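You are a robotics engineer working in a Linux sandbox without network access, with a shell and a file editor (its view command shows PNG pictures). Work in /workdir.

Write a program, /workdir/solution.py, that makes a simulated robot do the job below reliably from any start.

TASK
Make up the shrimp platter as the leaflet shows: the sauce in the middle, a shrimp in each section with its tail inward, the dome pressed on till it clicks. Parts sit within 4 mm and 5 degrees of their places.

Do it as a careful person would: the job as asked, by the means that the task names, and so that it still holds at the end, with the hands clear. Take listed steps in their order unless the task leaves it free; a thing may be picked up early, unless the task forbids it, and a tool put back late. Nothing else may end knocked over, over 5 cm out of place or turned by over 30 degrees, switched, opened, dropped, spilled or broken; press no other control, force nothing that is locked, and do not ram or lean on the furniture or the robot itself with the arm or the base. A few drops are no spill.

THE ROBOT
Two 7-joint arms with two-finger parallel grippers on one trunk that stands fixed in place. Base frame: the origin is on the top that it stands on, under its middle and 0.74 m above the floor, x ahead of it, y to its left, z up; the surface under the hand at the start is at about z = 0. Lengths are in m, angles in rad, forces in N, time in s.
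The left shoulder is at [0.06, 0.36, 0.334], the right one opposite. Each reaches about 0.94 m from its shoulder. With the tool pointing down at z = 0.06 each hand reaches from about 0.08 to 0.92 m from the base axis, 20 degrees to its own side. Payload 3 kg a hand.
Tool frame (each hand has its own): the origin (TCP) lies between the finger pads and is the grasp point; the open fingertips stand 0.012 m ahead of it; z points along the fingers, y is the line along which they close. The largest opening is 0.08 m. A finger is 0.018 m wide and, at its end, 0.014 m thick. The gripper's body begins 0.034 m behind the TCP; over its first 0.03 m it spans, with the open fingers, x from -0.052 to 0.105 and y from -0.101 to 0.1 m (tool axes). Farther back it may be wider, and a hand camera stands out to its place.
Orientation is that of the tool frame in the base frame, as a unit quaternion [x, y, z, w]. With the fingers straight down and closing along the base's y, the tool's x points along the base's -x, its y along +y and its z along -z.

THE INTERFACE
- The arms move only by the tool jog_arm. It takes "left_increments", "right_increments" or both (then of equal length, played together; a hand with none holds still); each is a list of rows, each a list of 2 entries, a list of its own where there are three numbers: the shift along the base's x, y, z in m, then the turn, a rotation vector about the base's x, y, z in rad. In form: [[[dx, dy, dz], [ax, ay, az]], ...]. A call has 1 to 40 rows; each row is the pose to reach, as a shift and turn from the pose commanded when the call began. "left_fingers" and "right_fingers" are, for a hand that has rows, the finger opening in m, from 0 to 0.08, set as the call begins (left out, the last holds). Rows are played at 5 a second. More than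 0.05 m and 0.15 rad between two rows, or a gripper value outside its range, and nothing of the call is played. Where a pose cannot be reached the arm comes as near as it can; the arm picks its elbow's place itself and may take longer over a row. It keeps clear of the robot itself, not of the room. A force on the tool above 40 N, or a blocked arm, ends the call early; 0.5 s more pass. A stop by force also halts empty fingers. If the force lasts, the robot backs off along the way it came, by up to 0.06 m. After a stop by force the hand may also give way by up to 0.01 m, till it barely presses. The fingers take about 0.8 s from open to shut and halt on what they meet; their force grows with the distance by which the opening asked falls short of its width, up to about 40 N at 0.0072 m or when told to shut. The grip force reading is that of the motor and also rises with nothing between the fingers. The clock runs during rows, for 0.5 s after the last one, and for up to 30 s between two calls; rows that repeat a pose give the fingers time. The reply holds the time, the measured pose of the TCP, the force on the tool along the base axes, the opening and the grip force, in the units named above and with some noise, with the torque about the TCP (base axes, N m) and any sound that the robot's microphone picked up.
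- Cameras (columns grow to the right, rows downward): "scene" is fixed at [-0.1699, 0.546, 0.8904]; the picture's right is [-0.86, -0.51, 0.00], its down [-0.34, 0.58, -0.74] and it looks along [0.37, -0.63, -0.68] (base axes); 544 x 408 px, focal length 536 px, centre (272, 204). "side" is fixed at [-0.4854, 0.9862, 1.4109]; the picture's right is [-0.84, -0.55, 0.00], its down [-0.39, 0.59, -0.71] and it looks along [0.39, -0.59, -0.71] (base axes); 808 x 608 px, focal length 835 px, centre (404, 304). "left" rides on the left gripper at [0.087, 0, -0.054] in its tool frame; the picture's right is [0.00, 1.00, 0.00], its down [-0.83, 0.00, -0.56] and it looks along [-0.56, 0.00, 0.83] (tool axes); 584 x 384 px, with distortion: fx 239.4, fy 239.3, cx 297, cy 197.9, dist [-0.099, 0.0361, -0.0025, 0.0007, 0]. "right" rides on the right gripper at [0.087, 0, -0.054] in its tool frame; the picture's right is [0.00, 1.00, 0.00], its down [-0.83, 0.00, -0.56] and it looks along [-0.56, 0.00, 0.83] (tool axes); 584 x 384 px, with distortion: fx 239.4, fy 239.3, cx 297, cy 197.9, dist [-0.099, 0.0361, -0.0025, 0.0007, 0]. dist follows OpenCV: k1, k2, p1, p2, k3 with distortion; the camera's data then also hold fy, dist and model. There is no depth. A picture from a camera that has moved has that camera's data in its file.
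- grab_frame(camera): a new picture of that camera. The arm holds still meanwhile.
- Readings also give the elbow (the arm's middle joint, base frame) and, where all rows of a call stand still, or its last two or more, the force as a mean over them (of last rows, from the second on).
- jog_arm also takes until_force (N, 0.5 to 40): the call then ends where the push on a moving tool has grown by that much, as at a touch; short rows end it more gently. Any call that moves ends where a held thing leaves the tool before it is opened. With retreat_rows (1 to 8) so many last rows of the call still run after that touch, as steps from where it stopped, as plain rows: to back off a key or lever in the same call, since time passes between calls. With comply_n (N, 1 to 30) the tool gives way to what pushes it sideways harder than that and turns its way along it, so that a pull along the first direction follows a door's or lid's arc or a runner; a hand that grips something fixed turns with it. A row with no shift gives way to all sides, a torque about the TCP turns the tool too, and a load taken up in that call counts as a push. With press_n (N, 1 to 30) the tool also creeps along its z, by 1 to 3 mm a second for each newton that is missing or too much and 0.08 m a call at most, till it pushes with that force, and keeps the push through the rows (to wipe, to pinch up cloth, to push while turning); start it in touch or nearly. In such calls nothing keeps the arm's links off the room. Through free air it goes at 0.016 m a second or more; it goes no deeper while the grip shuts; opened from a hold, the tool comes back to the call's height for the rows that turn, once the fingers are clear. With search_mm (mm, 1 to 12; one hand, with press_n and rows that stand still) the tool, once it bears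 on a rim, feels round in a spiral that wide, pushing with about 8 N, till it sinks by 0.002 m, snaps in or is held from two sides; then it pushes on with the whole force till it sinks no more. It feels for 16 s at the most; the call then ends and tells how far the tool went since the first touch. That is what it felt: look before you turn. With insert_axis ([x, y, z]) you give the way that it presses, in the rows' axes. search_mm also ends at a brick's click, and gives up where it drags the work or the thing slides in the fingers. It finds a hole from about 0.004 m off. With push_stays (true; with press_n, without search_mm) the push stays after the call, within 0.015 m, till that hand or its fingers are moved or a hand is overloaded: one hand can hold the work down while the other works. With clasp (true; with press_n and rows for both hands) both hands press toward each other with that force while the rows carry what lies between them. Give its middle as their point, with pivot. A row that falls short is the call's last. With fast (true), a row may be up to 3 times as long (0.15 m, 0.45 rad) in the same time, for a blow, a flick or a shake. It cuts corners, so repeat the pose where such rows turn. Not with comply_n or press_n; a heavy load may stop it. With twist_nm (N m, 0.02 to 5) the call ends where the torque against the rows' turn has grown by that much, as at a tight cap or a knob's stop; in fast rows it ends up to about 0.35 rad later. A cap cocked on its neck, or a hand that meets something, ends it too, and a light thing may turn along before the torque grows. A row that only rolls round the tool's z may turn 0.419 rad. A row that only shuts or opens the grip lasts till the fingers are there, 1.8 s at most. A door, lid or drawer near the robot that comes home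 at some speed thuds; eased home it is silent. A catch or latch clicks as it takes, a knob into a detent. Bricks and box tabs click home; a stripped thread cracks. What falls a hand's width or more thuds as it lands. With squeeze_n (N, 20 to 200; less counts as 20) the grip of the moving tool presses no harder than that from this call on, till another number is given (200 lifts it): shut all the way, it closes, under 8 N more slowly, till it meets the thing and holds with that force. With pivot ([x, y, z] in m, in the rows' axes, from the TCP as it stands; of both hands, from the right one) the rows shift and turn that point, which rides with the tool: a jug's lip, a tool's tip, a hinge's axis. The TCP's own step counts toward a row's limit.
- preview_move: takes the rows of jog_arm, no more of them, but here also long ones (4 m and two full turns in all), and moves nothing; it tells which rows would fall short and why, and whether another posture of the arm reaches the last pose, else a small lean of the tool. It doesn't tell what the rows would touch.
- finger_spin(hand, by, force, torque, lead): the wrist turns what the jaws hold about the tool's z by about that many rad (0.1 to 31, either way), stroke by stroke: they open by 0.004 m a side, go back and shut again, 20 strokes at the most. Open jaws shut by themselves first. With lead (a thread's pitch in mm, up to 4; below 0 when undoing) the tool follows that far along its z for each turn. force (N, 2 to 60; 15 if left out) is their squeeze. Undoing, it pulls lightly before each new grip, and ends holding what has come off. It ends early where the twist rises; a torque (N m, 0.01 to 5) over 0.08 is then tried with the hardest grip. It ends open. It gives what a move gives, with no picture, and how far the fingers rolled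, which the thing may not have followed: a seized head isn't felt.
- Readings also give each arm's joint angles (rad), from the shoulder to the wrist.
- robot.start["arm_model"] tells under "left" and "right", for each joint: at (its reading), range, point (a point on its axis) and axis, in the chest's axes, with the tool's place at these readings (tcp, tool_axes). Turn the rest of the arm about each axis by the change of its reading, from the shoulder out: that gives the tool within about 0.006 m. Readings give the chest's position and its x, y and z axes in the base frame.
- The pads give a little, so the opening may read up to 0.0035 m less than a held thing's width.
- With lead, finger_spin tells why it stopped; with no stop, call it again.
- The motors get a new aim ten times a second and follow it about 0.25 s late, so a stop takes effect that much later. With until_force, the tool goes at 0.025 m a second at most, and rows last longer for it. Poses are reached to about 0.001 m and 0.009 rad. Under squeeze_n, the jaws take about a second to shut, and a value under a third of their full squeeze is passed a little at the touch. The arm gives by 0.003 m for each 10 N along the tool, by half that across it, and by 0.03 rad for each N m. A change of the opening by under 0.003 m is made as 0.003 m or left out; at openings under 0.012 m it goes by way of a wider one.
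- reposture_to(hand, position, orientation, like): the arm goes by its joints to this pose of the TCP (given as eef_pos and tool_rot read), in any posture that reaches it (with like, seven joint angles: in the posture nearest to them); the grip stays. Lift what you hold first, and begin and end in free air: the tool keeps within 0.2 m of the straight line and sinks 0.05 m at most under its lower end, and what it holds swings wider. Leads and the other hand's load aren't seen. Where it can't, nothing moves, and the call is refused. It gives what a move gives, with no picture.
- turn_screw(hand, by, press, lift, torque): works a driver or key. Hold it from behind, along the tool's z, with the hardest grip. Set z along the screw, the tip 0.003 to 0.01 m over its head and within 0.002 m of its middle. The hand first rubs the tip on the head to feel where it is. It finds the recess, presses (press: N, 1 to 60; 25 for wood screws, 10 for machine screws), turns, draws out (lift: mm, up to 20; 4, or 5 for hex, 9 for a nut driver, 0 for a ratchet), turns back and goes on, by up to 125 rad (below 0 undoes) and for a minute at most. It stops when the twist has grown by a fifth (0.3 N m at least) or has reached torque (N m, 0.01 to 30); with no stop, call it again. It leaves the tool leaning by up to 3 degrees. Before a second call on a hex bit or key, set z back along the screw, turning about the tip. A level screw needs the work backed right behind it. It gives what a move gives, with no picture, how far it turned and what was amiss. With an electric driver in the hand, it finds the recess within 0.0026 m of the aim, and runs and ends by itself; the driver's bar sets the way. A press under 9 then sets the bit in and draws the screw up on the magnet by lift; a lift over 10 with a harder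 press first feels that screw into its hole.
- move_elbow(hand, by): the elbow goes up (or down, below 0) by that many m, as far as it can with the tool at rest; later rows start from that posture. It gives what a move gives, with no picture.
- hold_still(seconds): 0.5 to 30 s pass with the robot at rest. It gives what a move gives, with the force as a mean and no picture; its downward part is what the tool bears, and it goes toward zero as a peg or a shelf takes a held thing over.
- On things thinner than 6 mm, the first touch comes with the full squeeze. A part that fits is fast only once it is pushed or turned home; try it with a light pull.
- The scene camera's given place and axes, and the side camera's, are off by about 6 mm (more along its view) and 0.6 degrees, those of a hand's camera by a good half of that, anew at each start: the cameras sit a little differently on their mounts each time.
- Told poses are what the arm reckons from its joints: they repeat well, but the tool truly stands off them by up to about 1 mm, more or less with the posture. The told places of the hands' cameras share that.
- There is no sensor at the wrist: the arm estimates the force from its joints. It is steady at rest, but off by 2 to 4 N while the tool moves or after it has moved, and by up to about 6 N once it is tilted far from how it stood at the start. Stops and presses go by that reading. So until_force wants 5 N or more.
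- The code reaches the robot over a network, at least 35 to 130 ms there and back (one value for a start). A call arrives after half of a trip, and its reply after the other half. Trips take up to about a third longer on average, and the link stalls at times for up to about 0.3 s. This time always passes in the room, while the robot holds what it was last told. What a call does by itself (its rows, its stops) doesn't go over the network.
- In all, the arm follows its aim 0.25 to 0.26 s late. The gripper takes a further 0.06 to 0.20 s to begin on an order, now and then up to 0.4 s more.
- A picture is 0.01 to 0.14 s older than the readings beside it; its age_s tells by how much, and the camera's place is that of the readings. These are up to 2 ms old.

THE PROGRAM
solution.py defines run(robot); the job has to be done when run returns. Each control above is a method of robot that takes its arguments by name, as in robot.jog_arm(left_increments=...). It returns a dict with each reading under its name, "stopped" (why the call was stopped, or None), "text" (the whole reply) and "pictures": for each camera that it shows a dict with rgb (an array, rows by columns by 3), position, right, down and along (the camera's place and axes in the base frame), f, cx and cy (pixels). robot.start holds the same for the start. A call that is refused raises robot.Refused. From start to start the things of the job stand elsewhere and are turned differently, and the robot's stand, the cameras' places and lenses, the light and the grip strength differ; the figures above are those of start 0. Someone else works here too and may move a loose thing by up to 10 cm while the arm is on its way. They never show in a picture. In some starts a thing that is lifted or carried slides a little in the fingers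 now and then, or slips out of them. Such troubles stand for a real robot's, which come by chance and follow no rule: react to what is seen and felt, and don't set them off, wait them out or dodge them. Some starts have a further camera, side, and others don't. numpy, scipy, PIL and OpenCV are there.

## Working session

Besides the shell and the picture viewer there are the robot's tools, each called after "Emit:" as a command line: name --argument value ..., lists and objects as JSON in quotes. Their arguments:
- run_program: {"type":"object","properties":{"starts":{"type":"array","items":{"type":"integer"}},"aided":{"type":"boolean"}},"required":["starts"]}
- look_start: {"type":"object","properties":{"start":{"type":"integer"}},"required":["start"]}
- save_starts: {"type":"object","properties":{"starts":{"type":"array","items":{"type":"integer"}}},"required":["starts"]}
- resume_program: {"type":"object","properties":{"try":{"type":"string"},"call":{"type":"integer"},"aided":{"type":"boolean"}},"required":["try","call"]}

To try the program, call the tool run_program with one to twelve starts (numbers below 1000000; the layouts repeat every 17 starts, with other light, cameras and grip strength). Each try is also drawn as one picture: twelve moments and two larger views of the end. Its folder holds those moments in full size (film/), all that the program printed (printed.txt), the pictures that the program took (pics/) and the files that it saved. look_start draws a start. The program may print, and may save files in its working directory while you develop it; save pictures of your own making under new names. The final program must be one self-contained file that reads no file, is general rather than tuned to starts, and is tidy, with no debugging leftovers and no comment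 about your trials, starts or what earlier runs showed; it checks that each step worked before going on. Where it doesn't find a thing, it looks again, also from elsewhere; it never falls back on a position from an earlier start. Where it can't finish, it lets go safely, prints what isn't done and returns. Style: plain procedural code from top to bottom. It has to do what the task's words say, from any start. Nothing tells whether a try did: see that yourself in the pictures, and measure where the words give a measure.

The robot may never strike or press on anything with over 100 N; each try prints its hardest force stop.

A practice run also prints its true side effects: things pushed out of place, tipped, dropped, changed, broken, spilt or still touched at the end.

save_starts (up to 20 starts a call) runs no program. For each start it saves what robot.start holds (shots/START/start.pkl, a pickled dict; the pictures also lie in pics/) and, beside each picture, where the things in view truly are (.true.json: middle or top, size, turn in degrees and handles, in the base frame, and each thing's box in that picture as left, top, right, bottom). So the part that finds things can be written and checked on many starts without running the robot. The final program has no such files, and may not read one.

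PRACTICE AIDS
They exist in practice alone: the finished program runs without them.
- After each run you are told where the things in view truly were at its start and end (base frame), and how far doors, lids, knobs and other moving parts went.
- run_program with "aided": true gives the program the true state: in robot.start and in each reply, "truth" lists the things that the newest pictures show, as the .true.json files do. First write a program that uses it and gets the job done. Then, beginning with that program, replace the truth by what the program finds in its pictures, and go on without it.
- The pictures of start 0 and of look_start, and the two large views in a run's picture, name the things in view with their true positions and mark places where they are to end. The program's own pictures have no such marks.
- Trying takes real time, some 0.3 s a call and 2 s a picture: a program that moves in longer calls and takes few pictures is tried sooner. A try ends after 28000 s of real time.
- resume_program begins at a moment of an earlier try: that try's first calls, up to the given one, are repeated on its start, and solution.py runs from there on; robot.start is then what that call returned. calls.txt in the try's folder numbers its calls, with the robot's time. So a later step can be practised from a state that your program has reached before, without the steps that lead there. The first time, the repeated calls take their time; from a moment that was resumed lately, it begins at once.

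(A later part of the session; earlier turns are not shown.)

```bash
cd /workdir/dev; ls; wc -l p*.py; cat mk.sh; cat sub.py
```

```text
a.txt
b.txt
ba.py
bite.py
body.py
build.sh
cache_010_start1.pkl
cache_010_start12.pkl
cache_010_start16.pkl
cache_010_start6.pkl
cache_010_start7.pkl
cache_010_start9.pkl
cache_014_start107.pkl
cache_014_start109.pkl
cache_014_start114.pkl
cache_014_start2.pkl
cal2_039_start214.pkl
cal2_039_start217.pkl
cal2_040_start204.pkl
cal2_040_start206.pkl
cal2_040_start207.pkl
cal2_040_start208.pkl
cal2_040_start209.pkl
cal2_040_start210.pkl
cal2_041_start313.pkl
cal2_041_start314.pkl
cal2_041_start317.pkl
cal2_041_start318.pkl
cal2_041_start320.pkl
cal2_041_start321.pkl
cal2_046_start411.pkl
cal5r.npy
cal_(-0.5,0).pkl
cal_(0,-1).pkl
cal_0.pkl
cal_2.pkl
collect.py
common.py
corners.pkl
dbg.py
ds.py
e1.py
e2.py
e3.py
e4.py
e5.py
e6.py
e7.py
ev.py
ev2.py
ev3.py
ev4.py
ev5.py
ev6.py
exp.py
feas.py
final_a.py
fix1.py
fix2.py
fix3.py
fix4.py
fix5.py
holds.py
ih.pkl
ih.py
ih_build.py
ih_out.pkl
inj.py
kin.py
leaf.py
leaf2.py
leaf3.py
leaf4.py
lg
lib0.py
lib1.py
m1.png
m2.png
m3.png
mast.py
mk.sh
o0.txt
o2.txt
off.py
ortho.py
p0_head.py
p1_arm.py
p2_move.py
p3_see.py
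p4_find.py
p5_things.py
p6_grip.py
p7_job.py
plan.py
plat.py
plat2.py
probe.py
rows.npy
shape.py
shrimp.npy
st.py
st1.py
st2.py
stray.py
sub.py
sv.py
t.py
t1.py
t2.py
t3.py
t4.py
t5.py
t6.py
t7.py
x1.py
   26 p0_head.py
  177 p1_arm.py
  166 p2_move.py
  192 p3_see.py
  199 p4_find.py
  255 p5_things.py
  263 p6_grip.py
  308 p7_job.py
   25 plan.py
   50 plat.py
   26 plat2.py
   25 probe.py
 1712 total
#!/bin/bash
cd /workdir/dev; ./build.sh p0_head.py p1_arm.py p2_move.py p3_see.py p4_find.py p5_things.py p6_grip.py p7_job.py "$@"
def sub(f,*pairs):
    s=open('/workdir/dev/'+f).read()
    for a,b in zip(pairs[::2],pairs[1::2]):
        assert s.count(a)==1,(f,a,s.count(a))
        s=s.replace(a,b)
    open('/workdir/dev/'+f,'w').write(s)
def cut(f,first,last,new):
    s=open('/workdir/dev/'+f).read(); i=s.index(first); j=s.index(last,i) if last else len(s)
    open('/workdir/dev/'+f,'w').write(s[:i]+new+s[j:])
```

```bash
cd /workdir/dev; cat p7_job.py p6_grip.py
```

```text
# ---------------------------------------------------------------- the job

def easiest_place(job, hand, grip, poses):
    """Of some poses for a held thing, the one that the hand sets it down in most easily: cost, pose, posture."""
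    best = (np.inf, None, None)
    for pose in poses:
        p, R = tool_for(pose, grip)
        if not rise_for(job, job.held and job.held.thing, p + hand_points(grip)[1][8:] @ R.T, -0.002):
            cost, q = approach_posture(job, hand, p, R, 0.06 * UP)
            if cost < best[0]:
                best = cost, pose, q
    return best


def check_placed(job, hand, thing):
    picture = take_picture(job, hand)
    locate_platter(job, [picture])
    locate(job, [picture], thing)


def put_cup(job):
    """The sauce cup goes into the well in the middle."""
    cup = job.cup
    for _ in range(4):
        if cup_is_in(job):
            break
        wells = [level_pose(job.platter, 0.007, yaw) for yaw in np.arange(8) * np.pi / 4]
        held = take(job, cup, lambda hand, grip, q: easiest_place(job, hand, grip, wells[::2])[0])
        lift(job)
        cost, well, q = easiest_place(job, held.hand, held.grip, wells)
        carry_over(job, well, q)
        look_at_load(job)
        lower(job, *tool_to_place(job, level_pose(job.platter, 0.0065, cup.pose[3])))
        release(job, held.grip.opening)
        check_placed(job, held.hand, cup)
    if not cup_is_in(job):
        raise Trouble('the sauce cup does not sit in the middle')


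def lay_in_section(job, place, q):
    held = job.held
    carry_over(job, place, q)
    look_at_load(job)
    lower(job, *tool_to_place(job, min(sections(job), key=lambda section: norm((section - place)[:2]))))
    release(job, 0.026)
    check_placed(job, held.hand, held.thing)


def free_spots(job):
    """Level spots with nothing near them, those between the board's middle and the table's first."""
    around = grid((0, 0), (0.05, 0.05), 0.01).reshape(-1, 2)
    spots = grid((0.32, 0), (0.1, 0.4), 0.02).reshape(-1, 2)
    heights = ground(job, spots[:, None] + around, job.held.thing)
    free = (np.ptp(heights, axis=1) == 0) & (heights[:, 0] < 0.01) & ~cluttered(job, spots)
    handiest = (job.board.middle + [0.32, 0]) / 2
    return sorted(np.c_[spots, heights[:, 0]][free], key=lambda spot: norm(spot[:2] - handiest))[::3]


def lay_aside(job):
    """Lays the held shrimp flat on a free spot, where it is easy to get at."""
    held, shrimp = job.held, job.held.thing
    for spot in free_spots(job):
        yaws = job.random.uniform(0, np.pi / 4) + np.arange(8) * np.pi / 4
        poses = [level_pose(spot, spot[2], yaw) for yaw in yaws]
        handy = [pose for pose in poses if any(easiest_place(job, held.hand, grip, [pose])[0] < 2
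                                               for grip in shrimp.kind.grips if grip.use == 'turn')]
        cost, pose, q = easiest_place(job, held.hand, held.grip, handy or poses)
        if cost < 3:
            break
    else:
        raise Trouble('there is no free spot to lay a shrimp on')
    carry_over(job, pose, q)
    p, R = tool_pose(job, held.hand)
    points = np.r_[placed(shrimp.pose, shrimp.kind.shapes[0].rings.reshape(-1, 3)), p + hand_points(held.grip)[0] @ R.T]
    lower(job, p + (pose[2] + 0.001 - points[:, 2].min()) * UP, R)
    release(job, held.grip.opening)
    shrimp.pose = pose


def turn_over(job):
    """Turns the held shrimp on past its edge, low over a free spot, and lets it tip onto its right side."""
    held, hand = job.held, job.held.hand
    underside = np.array([[0, 0, -1], [0.8, 0, -0.6], [-0.8, 0, -0.6], [0, 0.8, -0.6], [0, -0.8, -0.6]])
    options = []
    for spot in free_spots(job)[:12]:
        for yaw in np.arange(12) * np.pi / 6:
            p, R = spot + 0.058 * UP, pointing_down(yaw, -1.53)
            cost, q = approach_posture(job, hand, p, R, 0.07 * UP)
            if cost < np.inf:
                P = ball_places(hand, q) - 0.07 * UP
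                low = (P[:, None] + underside * BALLS[:, 3, None, None])[P[:, 2] < 0.2].reshape(-1, 3)
                clear = not rise_for(job, held.thing, low, 0.003) and not cluttered(job, low[:, :2]).any()
                if clear and low[:, 1].min() > -0.6:
                    options.append((cost + 0.4 * norm(q - joints(job, hand)), p, R, q))
    if not options:
        raise Trouble('there is no room to turn a shrimp over')
    _, p, R, q = min(options, key=lambda option: option[0])
    carry(job, p + 0.07 * UP, R, q)
    slide(job, hand, p, R, step=0.005, until_force=10)
    set_fingers(job, hand, 0.04)
    job.held = None
    slide(job, hand, p + 0.09 * UP, R)
    shrimp = held.thing
    shrimp.kind, shrimp.pose = A_SHRIMP, level_pose(p, p[2] - 0.058, np.arctan2(R[1, 2], R[0, 2]) - np.pi / 2)


def can_be_dragged(job, shrimp):
    ahead = placed(shrimp.pose, shrimp.kind.columns[:, :3]) + drag_way(shrimp)
    return (off_centre(job, shrimp) > 0.15 and on_table(job, ahead[None, :, :2]).all()
            and ground(job, ahead[:, :2], shrimp).max() < shrimp.pose[2] + 0.003)


def put_shrimp(job, shrimp):
    """Takes a shrimp and brings it one step on: into a section if the grip allows that."""
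    places, known = free_sections(job, shrimp), {}

    def best_section(hand, grip):
        key = hand, grip.pitch, grip.axes.tobytes()
        if grip.use == 'place' and key not in known:
            known[key] = easiest_place(job, hand, grip, places)
        return known[key] if grip.use == 'place' else (np.inf, None, None)

    def onward(hand, grip, q):
        if grip.use == 'drag' and not can_be_dragged(job, shrimp):
            return np.inf
        return min(best_section(hand, grip)[0], 4) * (grip.use != 'turn')
    held = take(job, shrimp, onward)
    lift(job)
    cost, place, q = best_section(held.hand, held.grip)
    up_in_hand = axes_of(shrimp.pose)[:, 2] @ tool_pose(job, held.hand)[1]
    exact = abs(job.now[held.hand + '_finger_gap'] - held.grip.width) < 0.0012
    if held.grip.use == 'turn':
        turn_over(job)
    elif exact and cost < np.inf and up_in_hand @ tool_for(place, held.grip)[1][2] > np.cos(0.14):
        lay_in_section(job, place, q)
    else:
        lay_aside(job)


def turn_of(job, shrimp):
    """Shrimps astray on the platter go first, then the others from the board's middle out, the stubborn ones last."""
    tries = sum(norm(p[:2] - shrimp.pose[:2]) < 0.03 for _, p, _ in job.tried)
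    astray = shrimp.measured and off_centre(job, shrimp) < 0.16
    return tries // 3, not astray, off_centre(job, shrimp) < 0.16, norm(shrimp.pose[:2] - job.board.middle)


def put_shrimps(job):
    """A shrimp goes into each section; then all of them and the cup are measured from several sides."""
    checked = True
    for _ in range(24):
        loose = [shrimp for shrimp in job.shrimps if not shrimp_is_in(job, shrimp)]
        if loose:
            checked = False
            try:
                put_shrimp(job, min(loose, key=lambda shrimp: turn_of(job, shrimp)))
            except OutOfReach:
                if len(loose) == 1:
                    raise
        elif not checked:
            check_platter(job, look_at_platter(job, 'left') + look_at_platter(job, 'right'))
            put_cup(job)
            checked = True
        elif len(job.shrimps) == 8:
            return
        else:
            raise Trouble(f'only {len(job.shrimps)} shrimps are seen')
    raise Trouble('the shrimps do not come to lie in their places')


def dome_way(job, hand, q, place):
    """The cost of carrying the dome from a posture to over a place, and the tool's pose there."""
    R = link_frames(hand, q)[-1][1]
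    p = level_pose(place, A_DOME.carried + 0.071)[:3] - 0.0085 * R[:, 2]
    best = (np.inf, p, R)
    for turn in (0, -0.6, 0.6, -1.2, 1.2):
        cost = level_way(job, hand, q, p, about('z', turn) @ R, A_DOME.radius)[0]
        if cost < best[0]:
            best = cost, p, about('z', turn) @ R
        if cost < 1:
            break
    return best


def take_dome(job, place):
    take(job, job.dome, lambda hand, grip, q: dome_way(job, hand, q, place)[0])


def carry_dome(job, place):
    """Lifts the held dome, levels it and carries it over a place."""
    hand, dome = job.held.hand, job.dome
    if dome.pose[2] < A_DOME.carried - 0.015:
        lift(job)
    slide(job, hand, *tool_to_place(job, level_pose(dome.pose, A_DOME.carried, dome.pose[3])))
    follow_hold(job)
    carry(job, *dome_way(job, hand, joints(job, hand), place)[1:], None)


def put_dome_back(job):
    carry_dome(job, job.dome_place)
    lower(job, *tool_to_place(job, level_pose(job.dome_place, 0, job.dome.pose[3])))


def dome_sits(job, height):
    return off_centre(job, job.dome) < 0.004 and lean_of(job.dome.pose) < 0.04 and job.dome.pose[2] < height


def set_dome_on(job):
    """The dome goes on the filled platter and stays in the hand."""
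    job.dome_place = job.dome.pose
    take_dome(job, job.platter)
    carry_dome(job, job.platter)
    look_at_load(job)
    lower(job, *tool_to_place(job, level_pose(job.platter, 0.014, job.dome.pose[3])))


def press_dome(job):
    """Presses the held dome down till it clicks, lets go and looks at how it sits."""
    held = job.held
    p, R = tool_pose(job, held.hand)
    for force in (26, 30):
        if not job.clicked:
            command(job, 'jog_arm', **still_rows(held.hand, 15), press_n=force, insert_axis=[0, 0, -1])
            job.clicked = 'snap' in job.now.get('heard', '')
    slide(job, held.hand, p, R)
    release(job, held.grip.opening)
    locate(job, [take_picture(job, held.hand)], job.dome)
    if not (job.clicked and dome_sits(job, 0.018)):
        raise Trouble('the dome has not clicked home')


def put_back(job):
    """Brings the held cup or shrimp back to where it was taken; one that dangles is let go a little higher."""
    held = job.held
    (p, R), (over, axes) = tool_pose(job, held.hand), held.lifted
    slide(job, held.hand, p + max(over[2] - p[2], 0.002) * UP, R, step=0.008)
    p, R = held.taken
    carry(job, over, axes, approach_posture(job, held.hand, p, R, over - p)[1])
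    feel_down(job, held.hand, p - 0.025 * held.given_up * R[:, 2], R)


def let_go(job):
    """Puts back what a hand holds, and lifts both hands. A shrimp that has slipped may still hang on a finger."""
    held = job.held
    if held is not None:
        command(job, 'hold_still', seconds=0.5)
        held.given_up = has_slipped(job)
        try:
            if held.thing.kind.name == 'shrimp' or not held.given_up:
                (put_dome_back if held.thing is job.dome else put_back)(job)
        except (Trouble, job.robot.Refused):
            p, R = tool_pose(job, held.hand)
            if not has_slipped(job):
                feel_down(job, held.hand, np.r_[p[:2], 0.02], R)
        release(job, held.grip.opening)
    for hand in SIDE:
        height = tool_pose(job, hand)[0][2]
        if height < 0.14:
            draw_back(job, hand, 0.15 - height)


def still_to_do(job):
    """The steps that aren't done, as far as is known."""
    steps = []
    if job.platter is None or job.cup is None or not cup_is_in(job):
        steps.append('the sauce cup is not in the middle')
    placed_right = sum(shrimp_is_in(job, shrimp) for shrimp in job.shrimps)
    if placed_right < 8:
        steps.append(f'{8 - placed_right} of the sections lack a shrimp that lies right')
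    return steps + ['the dome is not pressed home']


def raise_hands(job):
    """Brings both hands up and back from the leaflet, whose place isn't known yet."""
    for hand, side in SIDE.items():
        p, R = tool_pose(job, hand)
        slide(job, hand, np.array([0.42, side * max(0.25, side * p[1]), 0.4]), R, step=0.04)


def make_up_platter(job):
    """Does what is left of the job, as the table looks now."""
    pictures = look_over_table(job)
    if job.dome_place is not None and off_centre(job, job.dome) < 0.26:
        take_dome(job, job.dome_place)
        if not dome_sits(job, 0.022):
            raise Trouble('the dome lies askew')
    else:
        find_the_rest(job, pictures)
        put_cup(job)
        put_shrimps(job)
        set_dome_on(job)
    press_dome(job)


def run(robot):
    job = SimpleNamespace(robot=robot, now=robot.start, random=np.random.default_rng(0), looks=0, tried=[],
                          wood={}, mount={hand: np.zeros(6) for hand in SIDE}, held=None, clicked=False,
                          platter=None, board=None, cup=None, shrimps=[], dome=None, dome_place=None,
                          leaflet=SimpleNamespace(foot=np.array([0.48, 0, 0]), yaw=0.0, half_width=1.0))
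    raise_hands(job)
    for _ in range(ROUNDS):
        try:
            make_up_platter(job)
            print('The shrimp platter is made up and its dome has clicked home.')
            return
        except (Trouble, robot.Refused) as trouble:
            print(f'{trouble}; looking again')
            let_go(job)
    print('Not done:', '; '.join(still_to_do(job)))
# ---------------------------------------------------------------- taking and setting down

def cluttered(job, xy):
    return pixels(job.clutter.astype(np.float32), ((xy - TABLE[0, 0]) / TABLE_CELL)[None, :, ::-1])[0] > 0.5


def hand_points(grip):
    """Points on the underside of the hand, in its axes: first those of the fingertips, then the others."""
    tips = [[x, s * y, 0.012] for s in (-1, 1) for x in np.linspace(-0.009, 0.009, 5)
            for y in np.linspace(grip.width / 2, grip.opening / 2 + 0.014, 7)]
    flanks = [[x, s * (grip.opening / 2 + out), z] for s in (-1, 1) for x in (-0.01, 0.01)
              for out, z in ((0.018, 0), (0.026, -0.012))]
    body = [[x, y, -0.034] for x in (-0.02, 0.02) for y in np.linspace(-0.1, 0.1, 11)]
    body += [[x, y, -0.037] for x in (-0.05, 0.06, 0.08, 0.1) for y in (-0.02, 0, 0.02)]
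    return np.array(tips), np.array(flanks + body)


def tool_for(pose, grip):
    """The tool's pose for a grip on a thing at this pose; it follows the thing's lean, sideways only so far."""
    axes = (about('z', pose[3]) if grip.use in ('turn', 'drag') else axes_of(pose)) @ grip.axes
    roll = np.arctan(axes[2, 1] / axes[2, 2])
    axes = axes @ about('x', np.clip(roll, -grip.follow, grip.follow) - roll) @ about('y', -grip.pitch)
    return placed(pose, grip.point) - 0.0085 * axes[:, 2], axes


def rise_for(job, thing, points, clearance):
    """By how much points must be raised to clear all but one thing."""
    return max(0, (ground(job, points[:, :2], thing) + clearance - points[:, 2]).max())


def grip_place(job, thing, grip):
    """The tool's pose for a grip, raised off what lies under it, and what the grip costs there."""
    p, R = tool_for(thing.pose, grip)
    tips, body = (p + points @ R.T for points in hand_points(grip))
    rise = rise_for(job, thing, tips, grip.clearance)
    if rise > 0.006 or rise_for(job, thing, body, 0.003) > rise:
        return p, R, np.inf
    low = np.r_[tips, body][np.r_[tips, body][:, 2] < 0.038]
    askew = abs((R.T @ axes_of(thing.pose) @ grip.axes)[1, 2])
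    cost = grip.cost + 1000 * rise * (1 + rise / 0.0015) + 4000 * askew ** 2 * grip.width
    return p + rise * UP, R, cost + 4 * cluttered(job, np.r_[low[:, :2], [p[:2]]]).any()


def doubt(tried, hand, p, R):
    """A cost for a grip that is like those which were tried before."""
    return sum(1 + (hand == hand0 and np.trace(R0.T @ R) > 2.98)
               for hand0, p0, R0 in tried if norm(p - p0) < 0.016 and abs(R[:, 1] @ R0[:, 1]) > 0.96)


def mistrust(job):
    """The last grip has failed: it counts as three tries."""
    job.tried += job.tried[-1:] * 2


def choose_grip(job, thing, onward, tried):
    """The easiest hand, grip and posture to take a thing with; onward tells what it costs to go on from there."""
    options = sorted(((*grip_place(job, thing, grip), grip) for grip in thing.kind.grips), key=lambda option: option[2])
    least, best = np.inf, None
    for p, R, cost, grip in options:
        if cost >= least:
            break
        for hand in SIDE:
            effort, q = approach_posture(job, hand, p, R, -0.07 * R[:, 2])
            total = cost + effort + doubt(tried, hand, p, R)
            if total < least:
                total += 0.1 * abs(q - joints(job, hand)).max() + onward(hand, grip, q)
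                if total < least:
                    least, best = total, (hand, grip, q)
    if best is None:
        job.tried = tried + [(None, thing.pose[:3], np.eye(3))] * 3
        raise OutOfReach(f'no hand can get at the {thing.kind.name}')
    return best


def shift_of(kind, pose, earlier):
    return norm(placed(pose, kind.columns[:, :3]) - placed(earlier, kind.columns[:, :3]), axis=1).max()


def come_over(job, thing, onward):
    """Brings a hand over a thing, till two looks in a row agree on how it lies."""
    tried, pictures, changed = job.tried, [], True
    for _ in range(8):
        if changed:
            hand, grip, q = choose_grip(job, thing, onward, tried)
        p, R, cost = grip_place(job, thing, grip)
        job.tried = tried + [(hand, p, R)]
        kind, earlier, close = thing.kind, thing.pose, not changed
        go_to(job, hand, p - (0.045 if close else 0.07) * R[:, 2], R, joints(job, hand) if close else q, grip.opening)
        pictures.append(take_picture(job, hand))
        locate(job, pictures[-1:], thing)
        if thing.kind is not kind or norm((thing.pose - earlier)[:2]) > 0.006:
            pictures = pictures[-1:]
        elif len(pictures) > 1 and lean_of(thing.pose) + lean_of(earlier) > 0:
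            locate(job, pictures[-4:], thing)
        changed = (thing.kind is not kind or shift_of(kind, thing.pose, earlier) > 0.009
                   or lean_of(thing.pose - earlier) > 0.1 or grip_place(job, thing, grip)[2] > cost + 2)
        if close and not changed and len(pictures) > 1:
            return hand, grip
    raise Trouble(f'the {thing.kind.name} does not lie still')


def pinch(job, hand, grip, kind):
    """Asks the fingers to shut past the thing's width; returns that opening, or None if they meet nothing."""
    for narrower in (0, 0.004)[:1 if grip.use == 'place' else 2]:
        asked = max(grip.width - kind.squeeze - narrower, 0.007)
        gap = set_fingers(job, hand, asked, rows=5, squeeze_n=kind.force)
        if gap - asked > 0.4 * kind.squeeze and job.now[hand + '_gripper_force'] > 4:
            return asked
    return None


def drag_way(shrimp):
    return 0.055 * shrimp.kind.side * about('z', shrimp.pose[3])[:, 1]


def drag(job, hand, shrimp):
    """Pulls a shrimp along the table with the fingertips that dip into its hollow."""
    p, R = tool_pose(job, hand)
    slide(job, hand, p + drag_way(shrimp), R, step=0.004, until_force=8)
    shrimp.pose = level_pose(shrimp.pose[:3] + 0.85 * (tool_pose(job, hand)[0] - p), *shrimp.pose[2:4])


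def take(job, thing, onward):
    """Grips a thing where it lies."""
    for _ in range(4):
        hand, grip = come_over(job, thing, onward)
        p, R, _ = grip_place(job, thing, grip)
        if not in_reach(job, hand, p, R):
            continue
        slide(job, hand, p - 0.018 * R[:, 2], R, step=0.005, until_force=8)
        if not job.now['stopped'] and feel_down(job, hand, p, R) < 0.003:
            if grip.use == 'drag':
                drag(job, hand, thing)
            elif asked := pinch(job, hand, grip, thing.kind):
                back = 0.2 * UP - 0.8 * R[:, 2]
                back *= max(0.02, thing.kind.carried - thing.pose[2]) / back[2]
                job.held = SimpleNamespace(
                    thing=thing, hand=hand, grip=grip, asked=asked, gap=job.now[hand + '_finger_gap'], given_up=False,
                    taken=(p, R), lifted=(p + back, R), inside=(tool_pose(job, hand), thing.pose))
                return job.held
            else:
                set_fingers(job, hand, grip.opening)
                mistrust(job)
        draw_back(job, hand, 0.05)
    raise Trouble(f'the {thing.kind.name} could not be gripped')


def has_slipped(job):
    held = job.held
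    return job.now[held.hand + '_finger_gap'] - held.asked < 0.3 * (held.gap - held.asked)


def seen_in_hand(picture, kind, pose):
    """A held thing's pose: as reckoned, unless the picture clearly shows that it has slid down or turned."""
    near, share = fit([picture], kind.shapes[:1], pose, kind.free, (3, 2))
    fits = [fit([picture], kind.shapes[:1], pose - [0, 0, slid, 0, 0, 0], kind.free, (16, 10, 6, 3, 2))
            for slid in (0, 0.007, 0.014)]
    seen, best = max(fits + [(near, share)], key=lambda entry: entry[1])
    unmoved = share if shift_of(kind, near, pose) < 0.0025 else 0
    return seen if best > max(0.7, unmoved + 0.15) and shift_of(kind, seen, pose) > 0.0025 else pose


def follow_hold(job, picture=None):
    """Checks the hold and sets the held thing's pose from the tool's, and from a picture: it may have slid."""
    held, kind = job.held, job.held.thing.kind
    if has_slipped(job) and not held.given_up:
        mistrust(job)
        raise Trouble(f'the {kind.name} has slipped out of the fingers')
    (p0, R0), pose = held.inside
    p, R = tool_pose(job, held.hand)
    axes = R @ R0.T @ axes_of(pose)
    lean = np.cross(UP, axes[:, 2]) / np.sinc(np.arccos(min(axes[2, 2], 1)) / np.pi)
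    level = Rotation.from_rotvec(-lean).as_matrix() @ axes
    pose = np.r_[p + R @ R0.T @ (pose[:3] - p0), np.arctan2(level[1, 0], level[0, 0]), lean[:2]]
    if picture is not None:
        pose = seen_in_hand(picture, kind, pose)
    held.thing.pose, held.inside = pose, ((p, R), pose)


def lift(job):
    slide(job, job.held.hand, *job.held.lifted, step=0.008)
    follow_hold(job)


def level_way(job, hand, q, goal, axes, radius):
    """The cost and the postures of a low, even way to a pose of the tool, for a load of this radius."""
    p, R = link_frames(hand, q)[-1]
    turn = axes @ R.T
    yaw = np.arctan2(turn[1, 0] - turn[0, 1], turn[0, 0] + turn[1, 1])
    rest = Rotation.from_matrix(R.T @ about('z', -yaw) @ axes).as_rotvec()
    best = (np.inf, None)
    for bend in (0, 0.15, -0.15, 0.3, -0.3):
        for turn in (yaw, yaw - 2 * np.pi * np.sign(yaw)):
            parts = np.linspace(0, 1, int(max(norm(goal - p) / 0.06, abs(turn) / 0.4, norm(rest) / 0.2)) + 2)[1:, None]
            points = p + parts * (goal - p) + bend * np.sin(np.pi * parts) * np.cross(UP, goal - p)
            way = [q]
            for (part,), point in zip(parts, points):
                between = about('z', turn * part) @ R @ Rotation.from_rotvec(rest * part).as_matrix()
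                way.append(easiest_posture(job, hand, point, between, way[-1])[1])
                if way[-1] is None:
                    break
            else:
                gap = np.minimum(beside_feet(points), room_gap(job, points * [1, 1, 0] + 0.04 * UP)).min() - radius
                cost = strain(job, hand, np.array(way[1:])).mean() + 0.1 * abs(turn) + 200 * max(0.015 - gap, 0)
                if cost < best[0]:
                    best = cost, way[1:]
        if best[0] < 1:
            break
    return best


def carry(job, p, R, q):
    """Carries the held thing low and gently; if there is no such way, the arm swings to the posture q."""
    held = job.held
    way = level_way(job, held.hand, joints(job, held.hand), p, R, held.thing.kind.radius)[1]
    if way:
        make_room(job, held.hand, way)
        for q in way:
            turn_joints(job, held.hand, q)
            follow_hold(job)
    elif q is None:
        raise Trouble(f'there is no way to carry the {held.thing.kind.name}')
    go_to(job, held.hand, p, R, joints(job, held.hand) if way else q)
    follow_hold(job)


def carry_over(job, place, q):
    held = job.held
    carry(job, *tool_for(level_pose(place, held.thing.kind.carried, place[3]), held.grip), q)


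def look_at_load(job):
    """Over the platter: checks its place and the load; the fingers hide too much of a shrimp to measure it."""
    picture = take_picture(job, job.held.hand)
    follow_hold(job, None if job.held.thing.kind is A_SHRIMP else picture)
    locate_platter(job, [picture])


def tool_to_place(job, place):
    """The tool's pose that brings the held thing to a place, or as low over it as the fingertips allow."""
    held = job.held
    p, R = tool_pose(job, held.hand)
    turn = axes_of(place) @ axes_of(held.thing.pose).T
    p, R = place[:3] + turn @ (p - held.thing.pose[:3]), turn @ R
    return p + rise_for(job, held.thing, p + hand_points(held.grip)[0] @ R.T, 0.001) * UP, R


def lower(job, p, R):
    """Lowers the held thing till it is at the pose or touches close over it."""
    hand = job.held.hand
    slide(job, hand, p + 0.015 * UP, R, step=0.006, until_force=8)
    follow_hold(job)
    short = feel_down(job, hand, p, R)
    follow_hold(job)
    if short > 0.008:
        raise Trouble(f'something is in the way of the {job.held.thing.kind.name}')


def release(job, opening):
    hand = job.held.hand
    set_fingers(job, hand, opening)
    job.held = None
    draw_back(job, hand, 0.06)
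```

```bash
cd /workdir/dev; cat p0_head.py p1_arm.py p2_move.py
```

```text
"""Makes up the shrimp platter: the sauce cup, then eight shrimps, then the dome.

Everything is found with the hand cameras. Lengths are in m, angles in rad, in the base frame.
"""
from types import SimpleNamespace

import cv2
import numpy as np
from numpy.linalg import norm
from scipy import ndimage
from scipy.optimize import least_squares
from scipy.spatial.distance import cdist
from scipy.spatial.transform import Rotation


ROUNDS = 20  # how often the table is looked over before the job is given up


class Trouble(Exception):
    """A step didn't work; the caller looks again and tries anew."""


class OutOfReach(Trouble):
    """No hand can get at a thing as it lies now."""


# ---------------------------------------------------------------- the arms

SIDE = {'left': 1, 'right': -1}
OTHER = {'left': 'right', 'right': 'left'}
UP = np.array([0.0, 0.0, 1.0])
LIMITS = np.array([[-2.862, 2.862], [-1.728, 1.728], [-2.862, 2.862], [0.55, 3.037],
                   [-2.862, 2.862], [-0.576, 3.124], [-3.648, 2.077]])
LINKS = np.array([[0, 0, 0], [0, 0, 0], [0.0825, 0, 0.316], [-0.0825, 0, 0.384],
                  [0, 0, 0], [-0.088, 0, 0.107], [0, 0, 0.1]])
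PARKED = np.array([[turn, -0.45, 0, 1.6, 0, 2.3, 0] for turn in (-0.8, -1.4, -0.2, -2.0, -2.6, 0.3)])
CAMERA_ON_TOOL = np.array([0.0867, 0, -0.054])
CAMERA_AXES = np.array([[0, -0.827, -0.5622], [1, 0, 0], [0, -0.5622, 0.827]])  # right, down, along, as columns


def chain(first, last, count):
    return np.linspace(first, last, count).tolist()


# Balls (x, y, z, radius) that stand for the seven links, each in the frame that link_frames gives.
LINK_BALLS = [
    chain([0, -0.075, 0, 0.056], [0, 0.075, 0, 0.056], 3),
    chain([0, 0, 0.1, 0.058], [0, 0, 0.25, 0.056], 3),
    chain([0, -0.06, 0, 0.053], [0, 0.06, 0, 0.053], 3),
    chain([0, 0, -0.3, 0.056], [0, 0, -0.21, 0.055], 2),
    chain([0, 0.055, -0.15, 0.04], [0, 0.08, 0, 0.047], 4) + [[0, 0, 0, 0.05]],
    chain([0, 0, -0.15, 0.046], [0, 0, -0.035, 0.046], 4),
    chain([0, -0.072, -0.066, 0.034], [0, 0.072, -0.066, 0.034], 5)
    + [[0.082, 0, -0.06, 0.026], [0.045, 0, -0.08, 0.025], [-0.032, 0, -0.056, 0.019]]
    + [ball for s in (-1, 1) for ball in ([0, 0.06 * s, -0.12, 0.025], [0, 0.036 * s, 0, 0.011])]]
BALLS = np.concatenate(LINK_BALLS)
LINK_OF_BALL = np.repeat(np.arange(7), [len(balls) for balls in LINK_BALLS])
IS_FINGER = (LINK_OF_BALL == 6) & (BALLS[:, 2] == 0)
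# The same for what doesn't move: the mast with its bracket, and the columns under the shoulders.
STAND_BALLS = np.array(
    [[0, 0, 0.02, 0.05]] + chain([0.035, 0, 0.095, 0.026], [-0.07, 0, 0.095, 0.026], 4)
    + chain([-0.005, 0, 0.14, 0.028], [-0.17, 0, 0.9, 0.028], 16)
    + [ball for y in (-0.36, 0.36) for ball in chain([0.06, y, 0.16, 0.062], [0.06, y, 0.28, 0.06], 4)])


def about(axis, angle):
    """Rotation matrices about a base axis, one for each angle."""
    angle = np.asarray(angle, float)
    i, j = {'x': (1, 2), 'y': (2, 0), 'z': (0, 1)}[axis]
    matrix = np.zeros(angle.shape + (3, 3)) + np.eye(3)
    matrix[..., i, i] = matrix[..., j, j] = np.cos(angle)
    matrix[..., j, i], matrix[..., i, j] = np.sin(angle), -np.sin(angle)
    return matrix


def wrap(angle, period=2 * np.pi):
    return (angle + period / 2) % period - period / 2


def pointing_down(yaw, pitch=0.0, roll=0.0):
    """The tool's axes with the fingers down; a pitch above 0 swings them away from the camera."""
    return about('z', yaw) @ about('y', np.pi - pitch) @ about('x', roll)


def shoulder(hand):
    return np.array([0.06, 0.36 * SIDE[hand], 0.334])


def link_frames(hand, q):
    """Place and axes after each joint, for one posture or many; the last is the tool's."""
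    p, R, frames = shoulder(hand), np.eye(3), []
    for k, axis in enumerate('zyzyzyz'):
        R = R @ about(axis, q[..., k] * (-SIDE[hand] if axis == 'z' else 1))
        p = p + R @ LINKS[k]
        frames.append((p, R))
    return frames


def postures(hand, p, R):
    """The joint angles that put the tool at this pose, sampled along the last joint."""
    last = np.arange(*LIMITS[6], 0.02)
    q7, branch = np.tile(last, 4), np.repeat(np.arange(4), len(last))
    flange = R @ about('z', SIDE[hand] * q7)
    reach = p - flange @ (LINKS[5] + LINKS[6]) - shoulder(hand)
    upper, fore = norm(LINKS[2:4], axis=1)
    with np.errstate(invalid='ignore', divide='ignore'):
        q4 = np.arccos(((reach ** 2).sum(1) - upper ** 2 - fore ** 2) / (2 * upper * fore)) + 0.467
        at_elbow = about('y', -q4) @ LINKS[2] + LINKS[3]
        at_wrist = np.einsum('nij,ni->nj', flange, reach)
        q5 = np.arcsin(-at_wrist[:, 1] / at_elbow[:, 0])
        q5 = np.where(branch % 2, np.sign(q5) * np.pi - q5, q5)
        q6 = np.arctan2(at_elbow[:, 0] * np.cos(q5), at_elbow[:, 2]) - np.arctan2(at_wrist[:, 0], at_wrist[:, 2])
        q6 = wrap(q6 - 2) + 2
        arm = flange @ about('y', -q6) @ about('z', -q5) @ about('y', -q4)
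        s = np.where(branch // 2, -1, 1)
        q = np.c_[np.arctan2(s * arm[:, 1, 2], s * arm[:, 0, 2]), s * np.arccos(arm[:, 2, 2]),
                  np.arctan2(s * arm[:, 2, 1], -s * arm[:, 2, 0]), q4, q5, q6, q7]
    q[:, 0:5:2] *= -SIDE[hand]
    return q[((q > LIMITS[:, 0]) & (q < LIMITS[:, 1])).all(1)]


def ball_places(hand, q):
    """Where an arm's balls are, for one posture or many; the left arm is the mirror image of the right."""
    local = BALLS[:, :3] * [1, -SIDE[hand], 1]
    return np.concatenate([p[..., None, :] + local[LINK_OF_BALL == k] @ np.swapaxes(R, -1, -2)
                           for k, (p, R) in enumerate(link_frames(hand, q))], -2)


def gap_to(P, balls):
    """How far the outer links of an arm stay from some balls; P holds the arm's own (postures, balls, 3)."""
    outer = LINK_OF_BALL >= 2
    gaps = (cdist(P[:, outer].reshape(-1, 3), balls[:, :3]) - balls[:, 3]).min(1)
    return (gaps.reshape(len(P), -1) - BALLS[outer, 3]).min(1)


def arm_balls(hand, q=None):
    """An arm with the room that the other leaves round it; with no posture it is a column: it can be turned aside."""
    if q is None:
        return np.array(chain([*shoulder(hand), 0.1], [*shoulder(hand)[:2], 0.7, 0.11], 5))
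    return np.c_[ball_places(hand, q), BALLS[:, 3] + 0.03]


def beside_feet(P):
    """How far points stay from the arms' feet, as seen from above."""
    return np.hypot(P[..., 0] - np.clip(P[..., 0], 0.03, 0.065), abs(P[..., 1]) - 0.36) - 0.103


def robot_gap(hand, P, other_q=None):
    """How far an arm stays from the stand, the other arm, the arms' feet and itself."""
    radius, outer = BALLS[:, 3], LINK_OF_BALL >= 2
    gap = gap_to(P, np.r_[STAND_BALLS, arm_balls(OTHER[hand], other_q)])
    beside = beside_feet(P[:, outer])
    feet = np.where(P[:, outer, 2] > 0.145, np.hypot(np.maximum(beside, 0), P[:, outer, 2] - 0.145), beside)
    gap = np.minimum(gap, (feet - radius[outer]).min(1))
    for a, b, room in ((LINK_OF_BALL >= 4, LINK_OF_BALL <= 1, 0.025), (LINK_OF_BALL == 6, LINK_OF_BALL == 3, 0)):
        apart = norm(P[:, a, None] - P[:, None, b], axis=3) - radius[a, None] - radius[b]
        gap = np.minimum(gap, apart.min((1, 2)) - room)
    return gap


def room_gap(job, P):
    """How far points stay from the leaning leaflet, and from the window and its sill behind it."""
    local = (P - job.leaflet.foot) @ about('z', job.leaflet.yaw)
    face = -0.866 * local[..., 0] + 0.5 * local[..., 2]
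    beside = np.maximum(abs(local[..., 1]) - job.leaflet.half_width, local[..., 2] - 0.27)
    window = job.leaflet.foot[0] + 0.16 - P[..., 0]
    sill = np.maximum(window - 0.03, P[..., 2] - 0.145)
    return np.minimum(np.maximum(face, beside), np.minimum(window, sill))


def strain(job, hand, Q):
    """The cost of postures: it grows near a joint's end and near anything the arm could meet."""
    P = ball_places(hand, Q)
    robot = robot_gap(hand, P)
    room = (np.minimum(room_gap(job, P), P[..., 2] + IS_FINGER) - BALLS[:, 3]).min(1)
    slack = np.minimum(Q - LIMITS[:, 0], LIMITS[:, 1] - Q).min(1)
    cost = 1.0 * abs(Q[:, 4]) + 0.15 * abs(Q[:, 2]) + 0.1 * abs(Q[:, 0]) + 1.0 * (Q[:, 1] > 1.3)
    for gap, comfortable in ((robot, 0.04), (robot, 0.012), (room, 0.03), (slack, 0.2)):
        cost += 4 * np.clip(1 - gap / comfortable, 0, None) ** 2
    return np.where((robot > 0.001) & (room > 0.004) & (slack > 0.03), cost, np.inf)


def easiest_posture(job, hand, p, R, near=None):
    """The cost and the joint angles of the easiest posture for a pose; the cost is inf if there is none."""
    Q = postures(hand, p, R)
    if near is not None:
        Q = Q[abs(Q - near).max(1) < 0.8]
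    if not len(Q):
        return np.inf, None
    Q = Q[::max(1, len(Q) // 40)]
    cost = strain(job, hand, Q) + (0 if near is None else 2 * norm(Q - near, axis=1))
    return cost.min(), Q[cost.argmin()] if cost.min() < np.inf else None


def approach_posture(job, hand, p, R, back):
    """The same for a pose that is come to in a straight line; the posture is that of the line's start."""
    cost, q = easiest_posture(job, hand, p, R)
    if cost < np.inf:
        more, q = easiest_posture(job, hand, p + back, R, q)
        cost += 0.3 * more
    return cost, q


# ---------------------------------------------------------------- moving

def command(job, control, **arguments):
    job.now = getattr(job.robot, control)(**arguments)
    return job.now


def joints(job, hand):
    return np.array(job.now[hand + '_joint angles'])


def tool_pose(job, hand):
    return np.array(job.now[hand + '_eef_pos']), Rotation.from_quat(job.now[hand + '_tool_rot']).as_matrix()


def rows_to(job, hand, p, R, step):
    here, axes = tool_pose(job, hand)
    shift, turn = p - here, Rotation.from_matrix(R @ axes.T).as_rotvec()
    count = int(np.clip(np.ceil(max(norm(shift) / step, norm(turn) / 0.1)), 1, 40))
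    return {hand + '_increments': [[(shift * k / count).tolist(), (turn * k / count).tolist()]
                                   for k in range(1, count + 1)]}


def still_rows(hand, count):
    return {hand + '_increments': [[[0, 0, 0], [0, 0, 0]]] * count}


def slide(job, hand, p, R, step=0.02, opening=None, **options):
    """Moves the tool in a straight line and returns by how much it fell short."""
    if opening is not None:
        options[hand + '_fingers'] = float(opening)
    command(job, 'jog_arm', **rows_to(job, hand, p, R, step), **options)
    return norm(tool_pose(job, hand)[0] - p)


def feel_down(job, hand, p, R):
    """Goes the last of the way slowly and eases off at a touch; returns by how much it fell short.

    The force reading jumps at times, so an early touch is felt for a second time.
    """
    for _ in range(2):
        short = slide(job, hand, p, R, step=0.0015, until_force=5)
        stopped = job.now['stopped']
        if stopped:
            command(job, 'jog_arm', **{hand + '_increments': [[[0, 0, 0.0005], [0, 0, 0]]]})
        if short < 0.0025 or not stopped:
            break
    return short


def in_reach(job, hand, p, R):
    return 'fall short' not in job.robot.preview_move(**rows_to(job, hand, p, R, 0.01))['text']


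def set_fingers(job, hand, opening, rows=2, **options):
    """Opens or shuts the fingers with the arm at rest, and returns the gap that they come to."""
    options[hand + '_fingers'] = float(opening)
    for _ in range(2):
        if not command(job, 'jog_arm', **still_rows(hand, rows), **options)['stopped']:
            break
    return job.now[hand + '_finger_gap']


def way_gaps(job, hand, Q):
    """For postures along a way: the gaps to the robot, and to the room with what stands on the table."""
    P = ball_places(hand, Q)
    gap = np.minimum(room_gap(job, P), P[..., 2] - 0.045)
    if job.dome is not None:
        gap = np.minimum(gap, np.maximum(norm(P[..., :2] - job.dome.pose[:2], axis=2) - 0.13, P[..., 2] - 0.1))
    return robot_gap(hand, P, joints(job, OTHER[hand])), (gap - BALLS[:, 3] - 0.01 * IS_FINGER).min(1)


def way_is_free(job, hand, a, b):
    """Whether the joints can turn evenly from a to b; near the ends the arm may be as tight as it is there."""
    Q = np.linspace(a, b, int(abs(b - a).max() / 0.04) + 3)
    gone, to_go = norm(Q - a, axis=1), norm(Q - b, axis=1)
    for gap in way_gaps(job, hand, Q):
        least = np.minimum(np.minimum(gap[0] + 0.02 * gone, gap[-1] + 0.02 * to_go) - 0.004, 0.02)
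        if (gap < least).any():
            return False
    return True


def find_way(job, hand, goal):
    """The postures to pass through, ending with the goal. Ways grow from both ends till two of them meet."""
    start = joints(job, hand)
    if way_is_free(job, hand, start, goal):
        return [goal]
    trees = [[start]], [[goal]]
    for spread, tries in ((0.1, 0), (0.2, 0), (0.3, 0), (0.45, 0), (0.3, 2), (0.6, 2), (0.9, 2), (1.2, 2)):
        vias = start + (goal - start) * job.random.random((150, 1)) + spread * job.random.standard_normal((150, 7))
        vias = np.clip(vias, LIMITS[:, 0] + 0.1, LIMITS[:, 1] - 0.1)
        vias = vias[np.minimum(*way_gaps(job, hand, vias)) > 0.025]
        for via in vias[np.argsort(norm(vias - start, axis=1) + norm(vias - goal, axis=1))]:
            ways = []
            for tree in trees:
                near = tree[:1] + sorted(tree[1:], key=lambda way: norm(way[-1] - via))[:tries]
                ways.append(next((way for way in near if way_is_free(job, hand, way[-1], via)), None))
                if ways[-1]:
                    tree.append(ways[-1] + [via])
            if all(ways):
                return ways[0][1:] + [via] + ways[1][::-1]
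    raise Trouble('no free way for the arm')


def turn_joints(job, hand, q, halvings=6):
    """Turns the joints evenly to q, in legs short enough to keep to that way; tight bits go in straight lines."""
    start = joints(job, hand)
    p, R = link_frames(hand, q)[-1]
    if abs(q - start)[:6].max() < 1.3:
        try:
            command(job, 'reposture_to', hand=hand, position=p.tolist(),
                    orientation=Rotation.from_matrix(R).as_quat().tolist(), like=q.tolist())
        except job.robot.Refused:
            pass
        else:
            if job.now['stopped']:
                raise Trouble(job.now['stopped'])
            return
    here, axes = tool_pose(job, hand)
    if norm(p - here) < 0.08 and Rotation.from_matrix(R @ axes.T).magnitude() < 0.4 and abs(q - start).max() < 1:
        if slide(job, hand, p, R) > 0.02:
            raise Trouble('the arm is blocked')
    elif halvings:
        turn_joints(job, hand, (start + q) / 2, halvings - 1)
        turn_joints(job, hand, q, halvings - 1)
    else:
        raise Trouble('the arm does not come to its posture')


def swing(job, hand, goal):
    for q in find_way(job, hand, goal):
        turn_joints(job, hand, q)


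def make_room(job, hand, way):
    """Parks the other arm where it leaves the most room for these postures."""
    other = OTHER[hand]
    P = ball_places(hand, np.array([joints(job, hand), *way]))
    gaps = np.array([gap_to(P, arm_balls(other, parked)) for parked in PARKED])
    room = np.minimum(gaps[:, 0], 0.02) + np.minimum(gaps[:, 1:].min(1), 0.07)
    there = abs(PARKED - joints(job, other)).max(1) < 0.2
    best = np.argmax(room + 0.004 * there - 0.0001 * np.arange(len(PARKED)))
    if not (there[best] or (gaps[there, 1:] > 0.015).all(1).any()):
        swing(job, other, PARKED[best])


def travel(job, hand, q):
    make_room(job, hand, [q])
    swing(job, hand, q)


def go_to(job, hand, p, R, q, opening=None):
    """Brings the tool to a pose in free air; q is a posture at or near that pose."""
    if abs(q - joints(job, hand)).max() > 0.3:
        travel(job, hand, q)
    if slide(job, hand, p, R, opening=opening) > 0.008 or job.now['stopped']:
        raise Trouble(job.now['stopped'] or 'the arm falls short')


def draw_back(job, hand, by):
    """Moves the tool back along its fingers."""
    p, R = tool_pose(job, hand)
    slide(job, hand, p - by * R[:, 2], R, step=0.012)
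```

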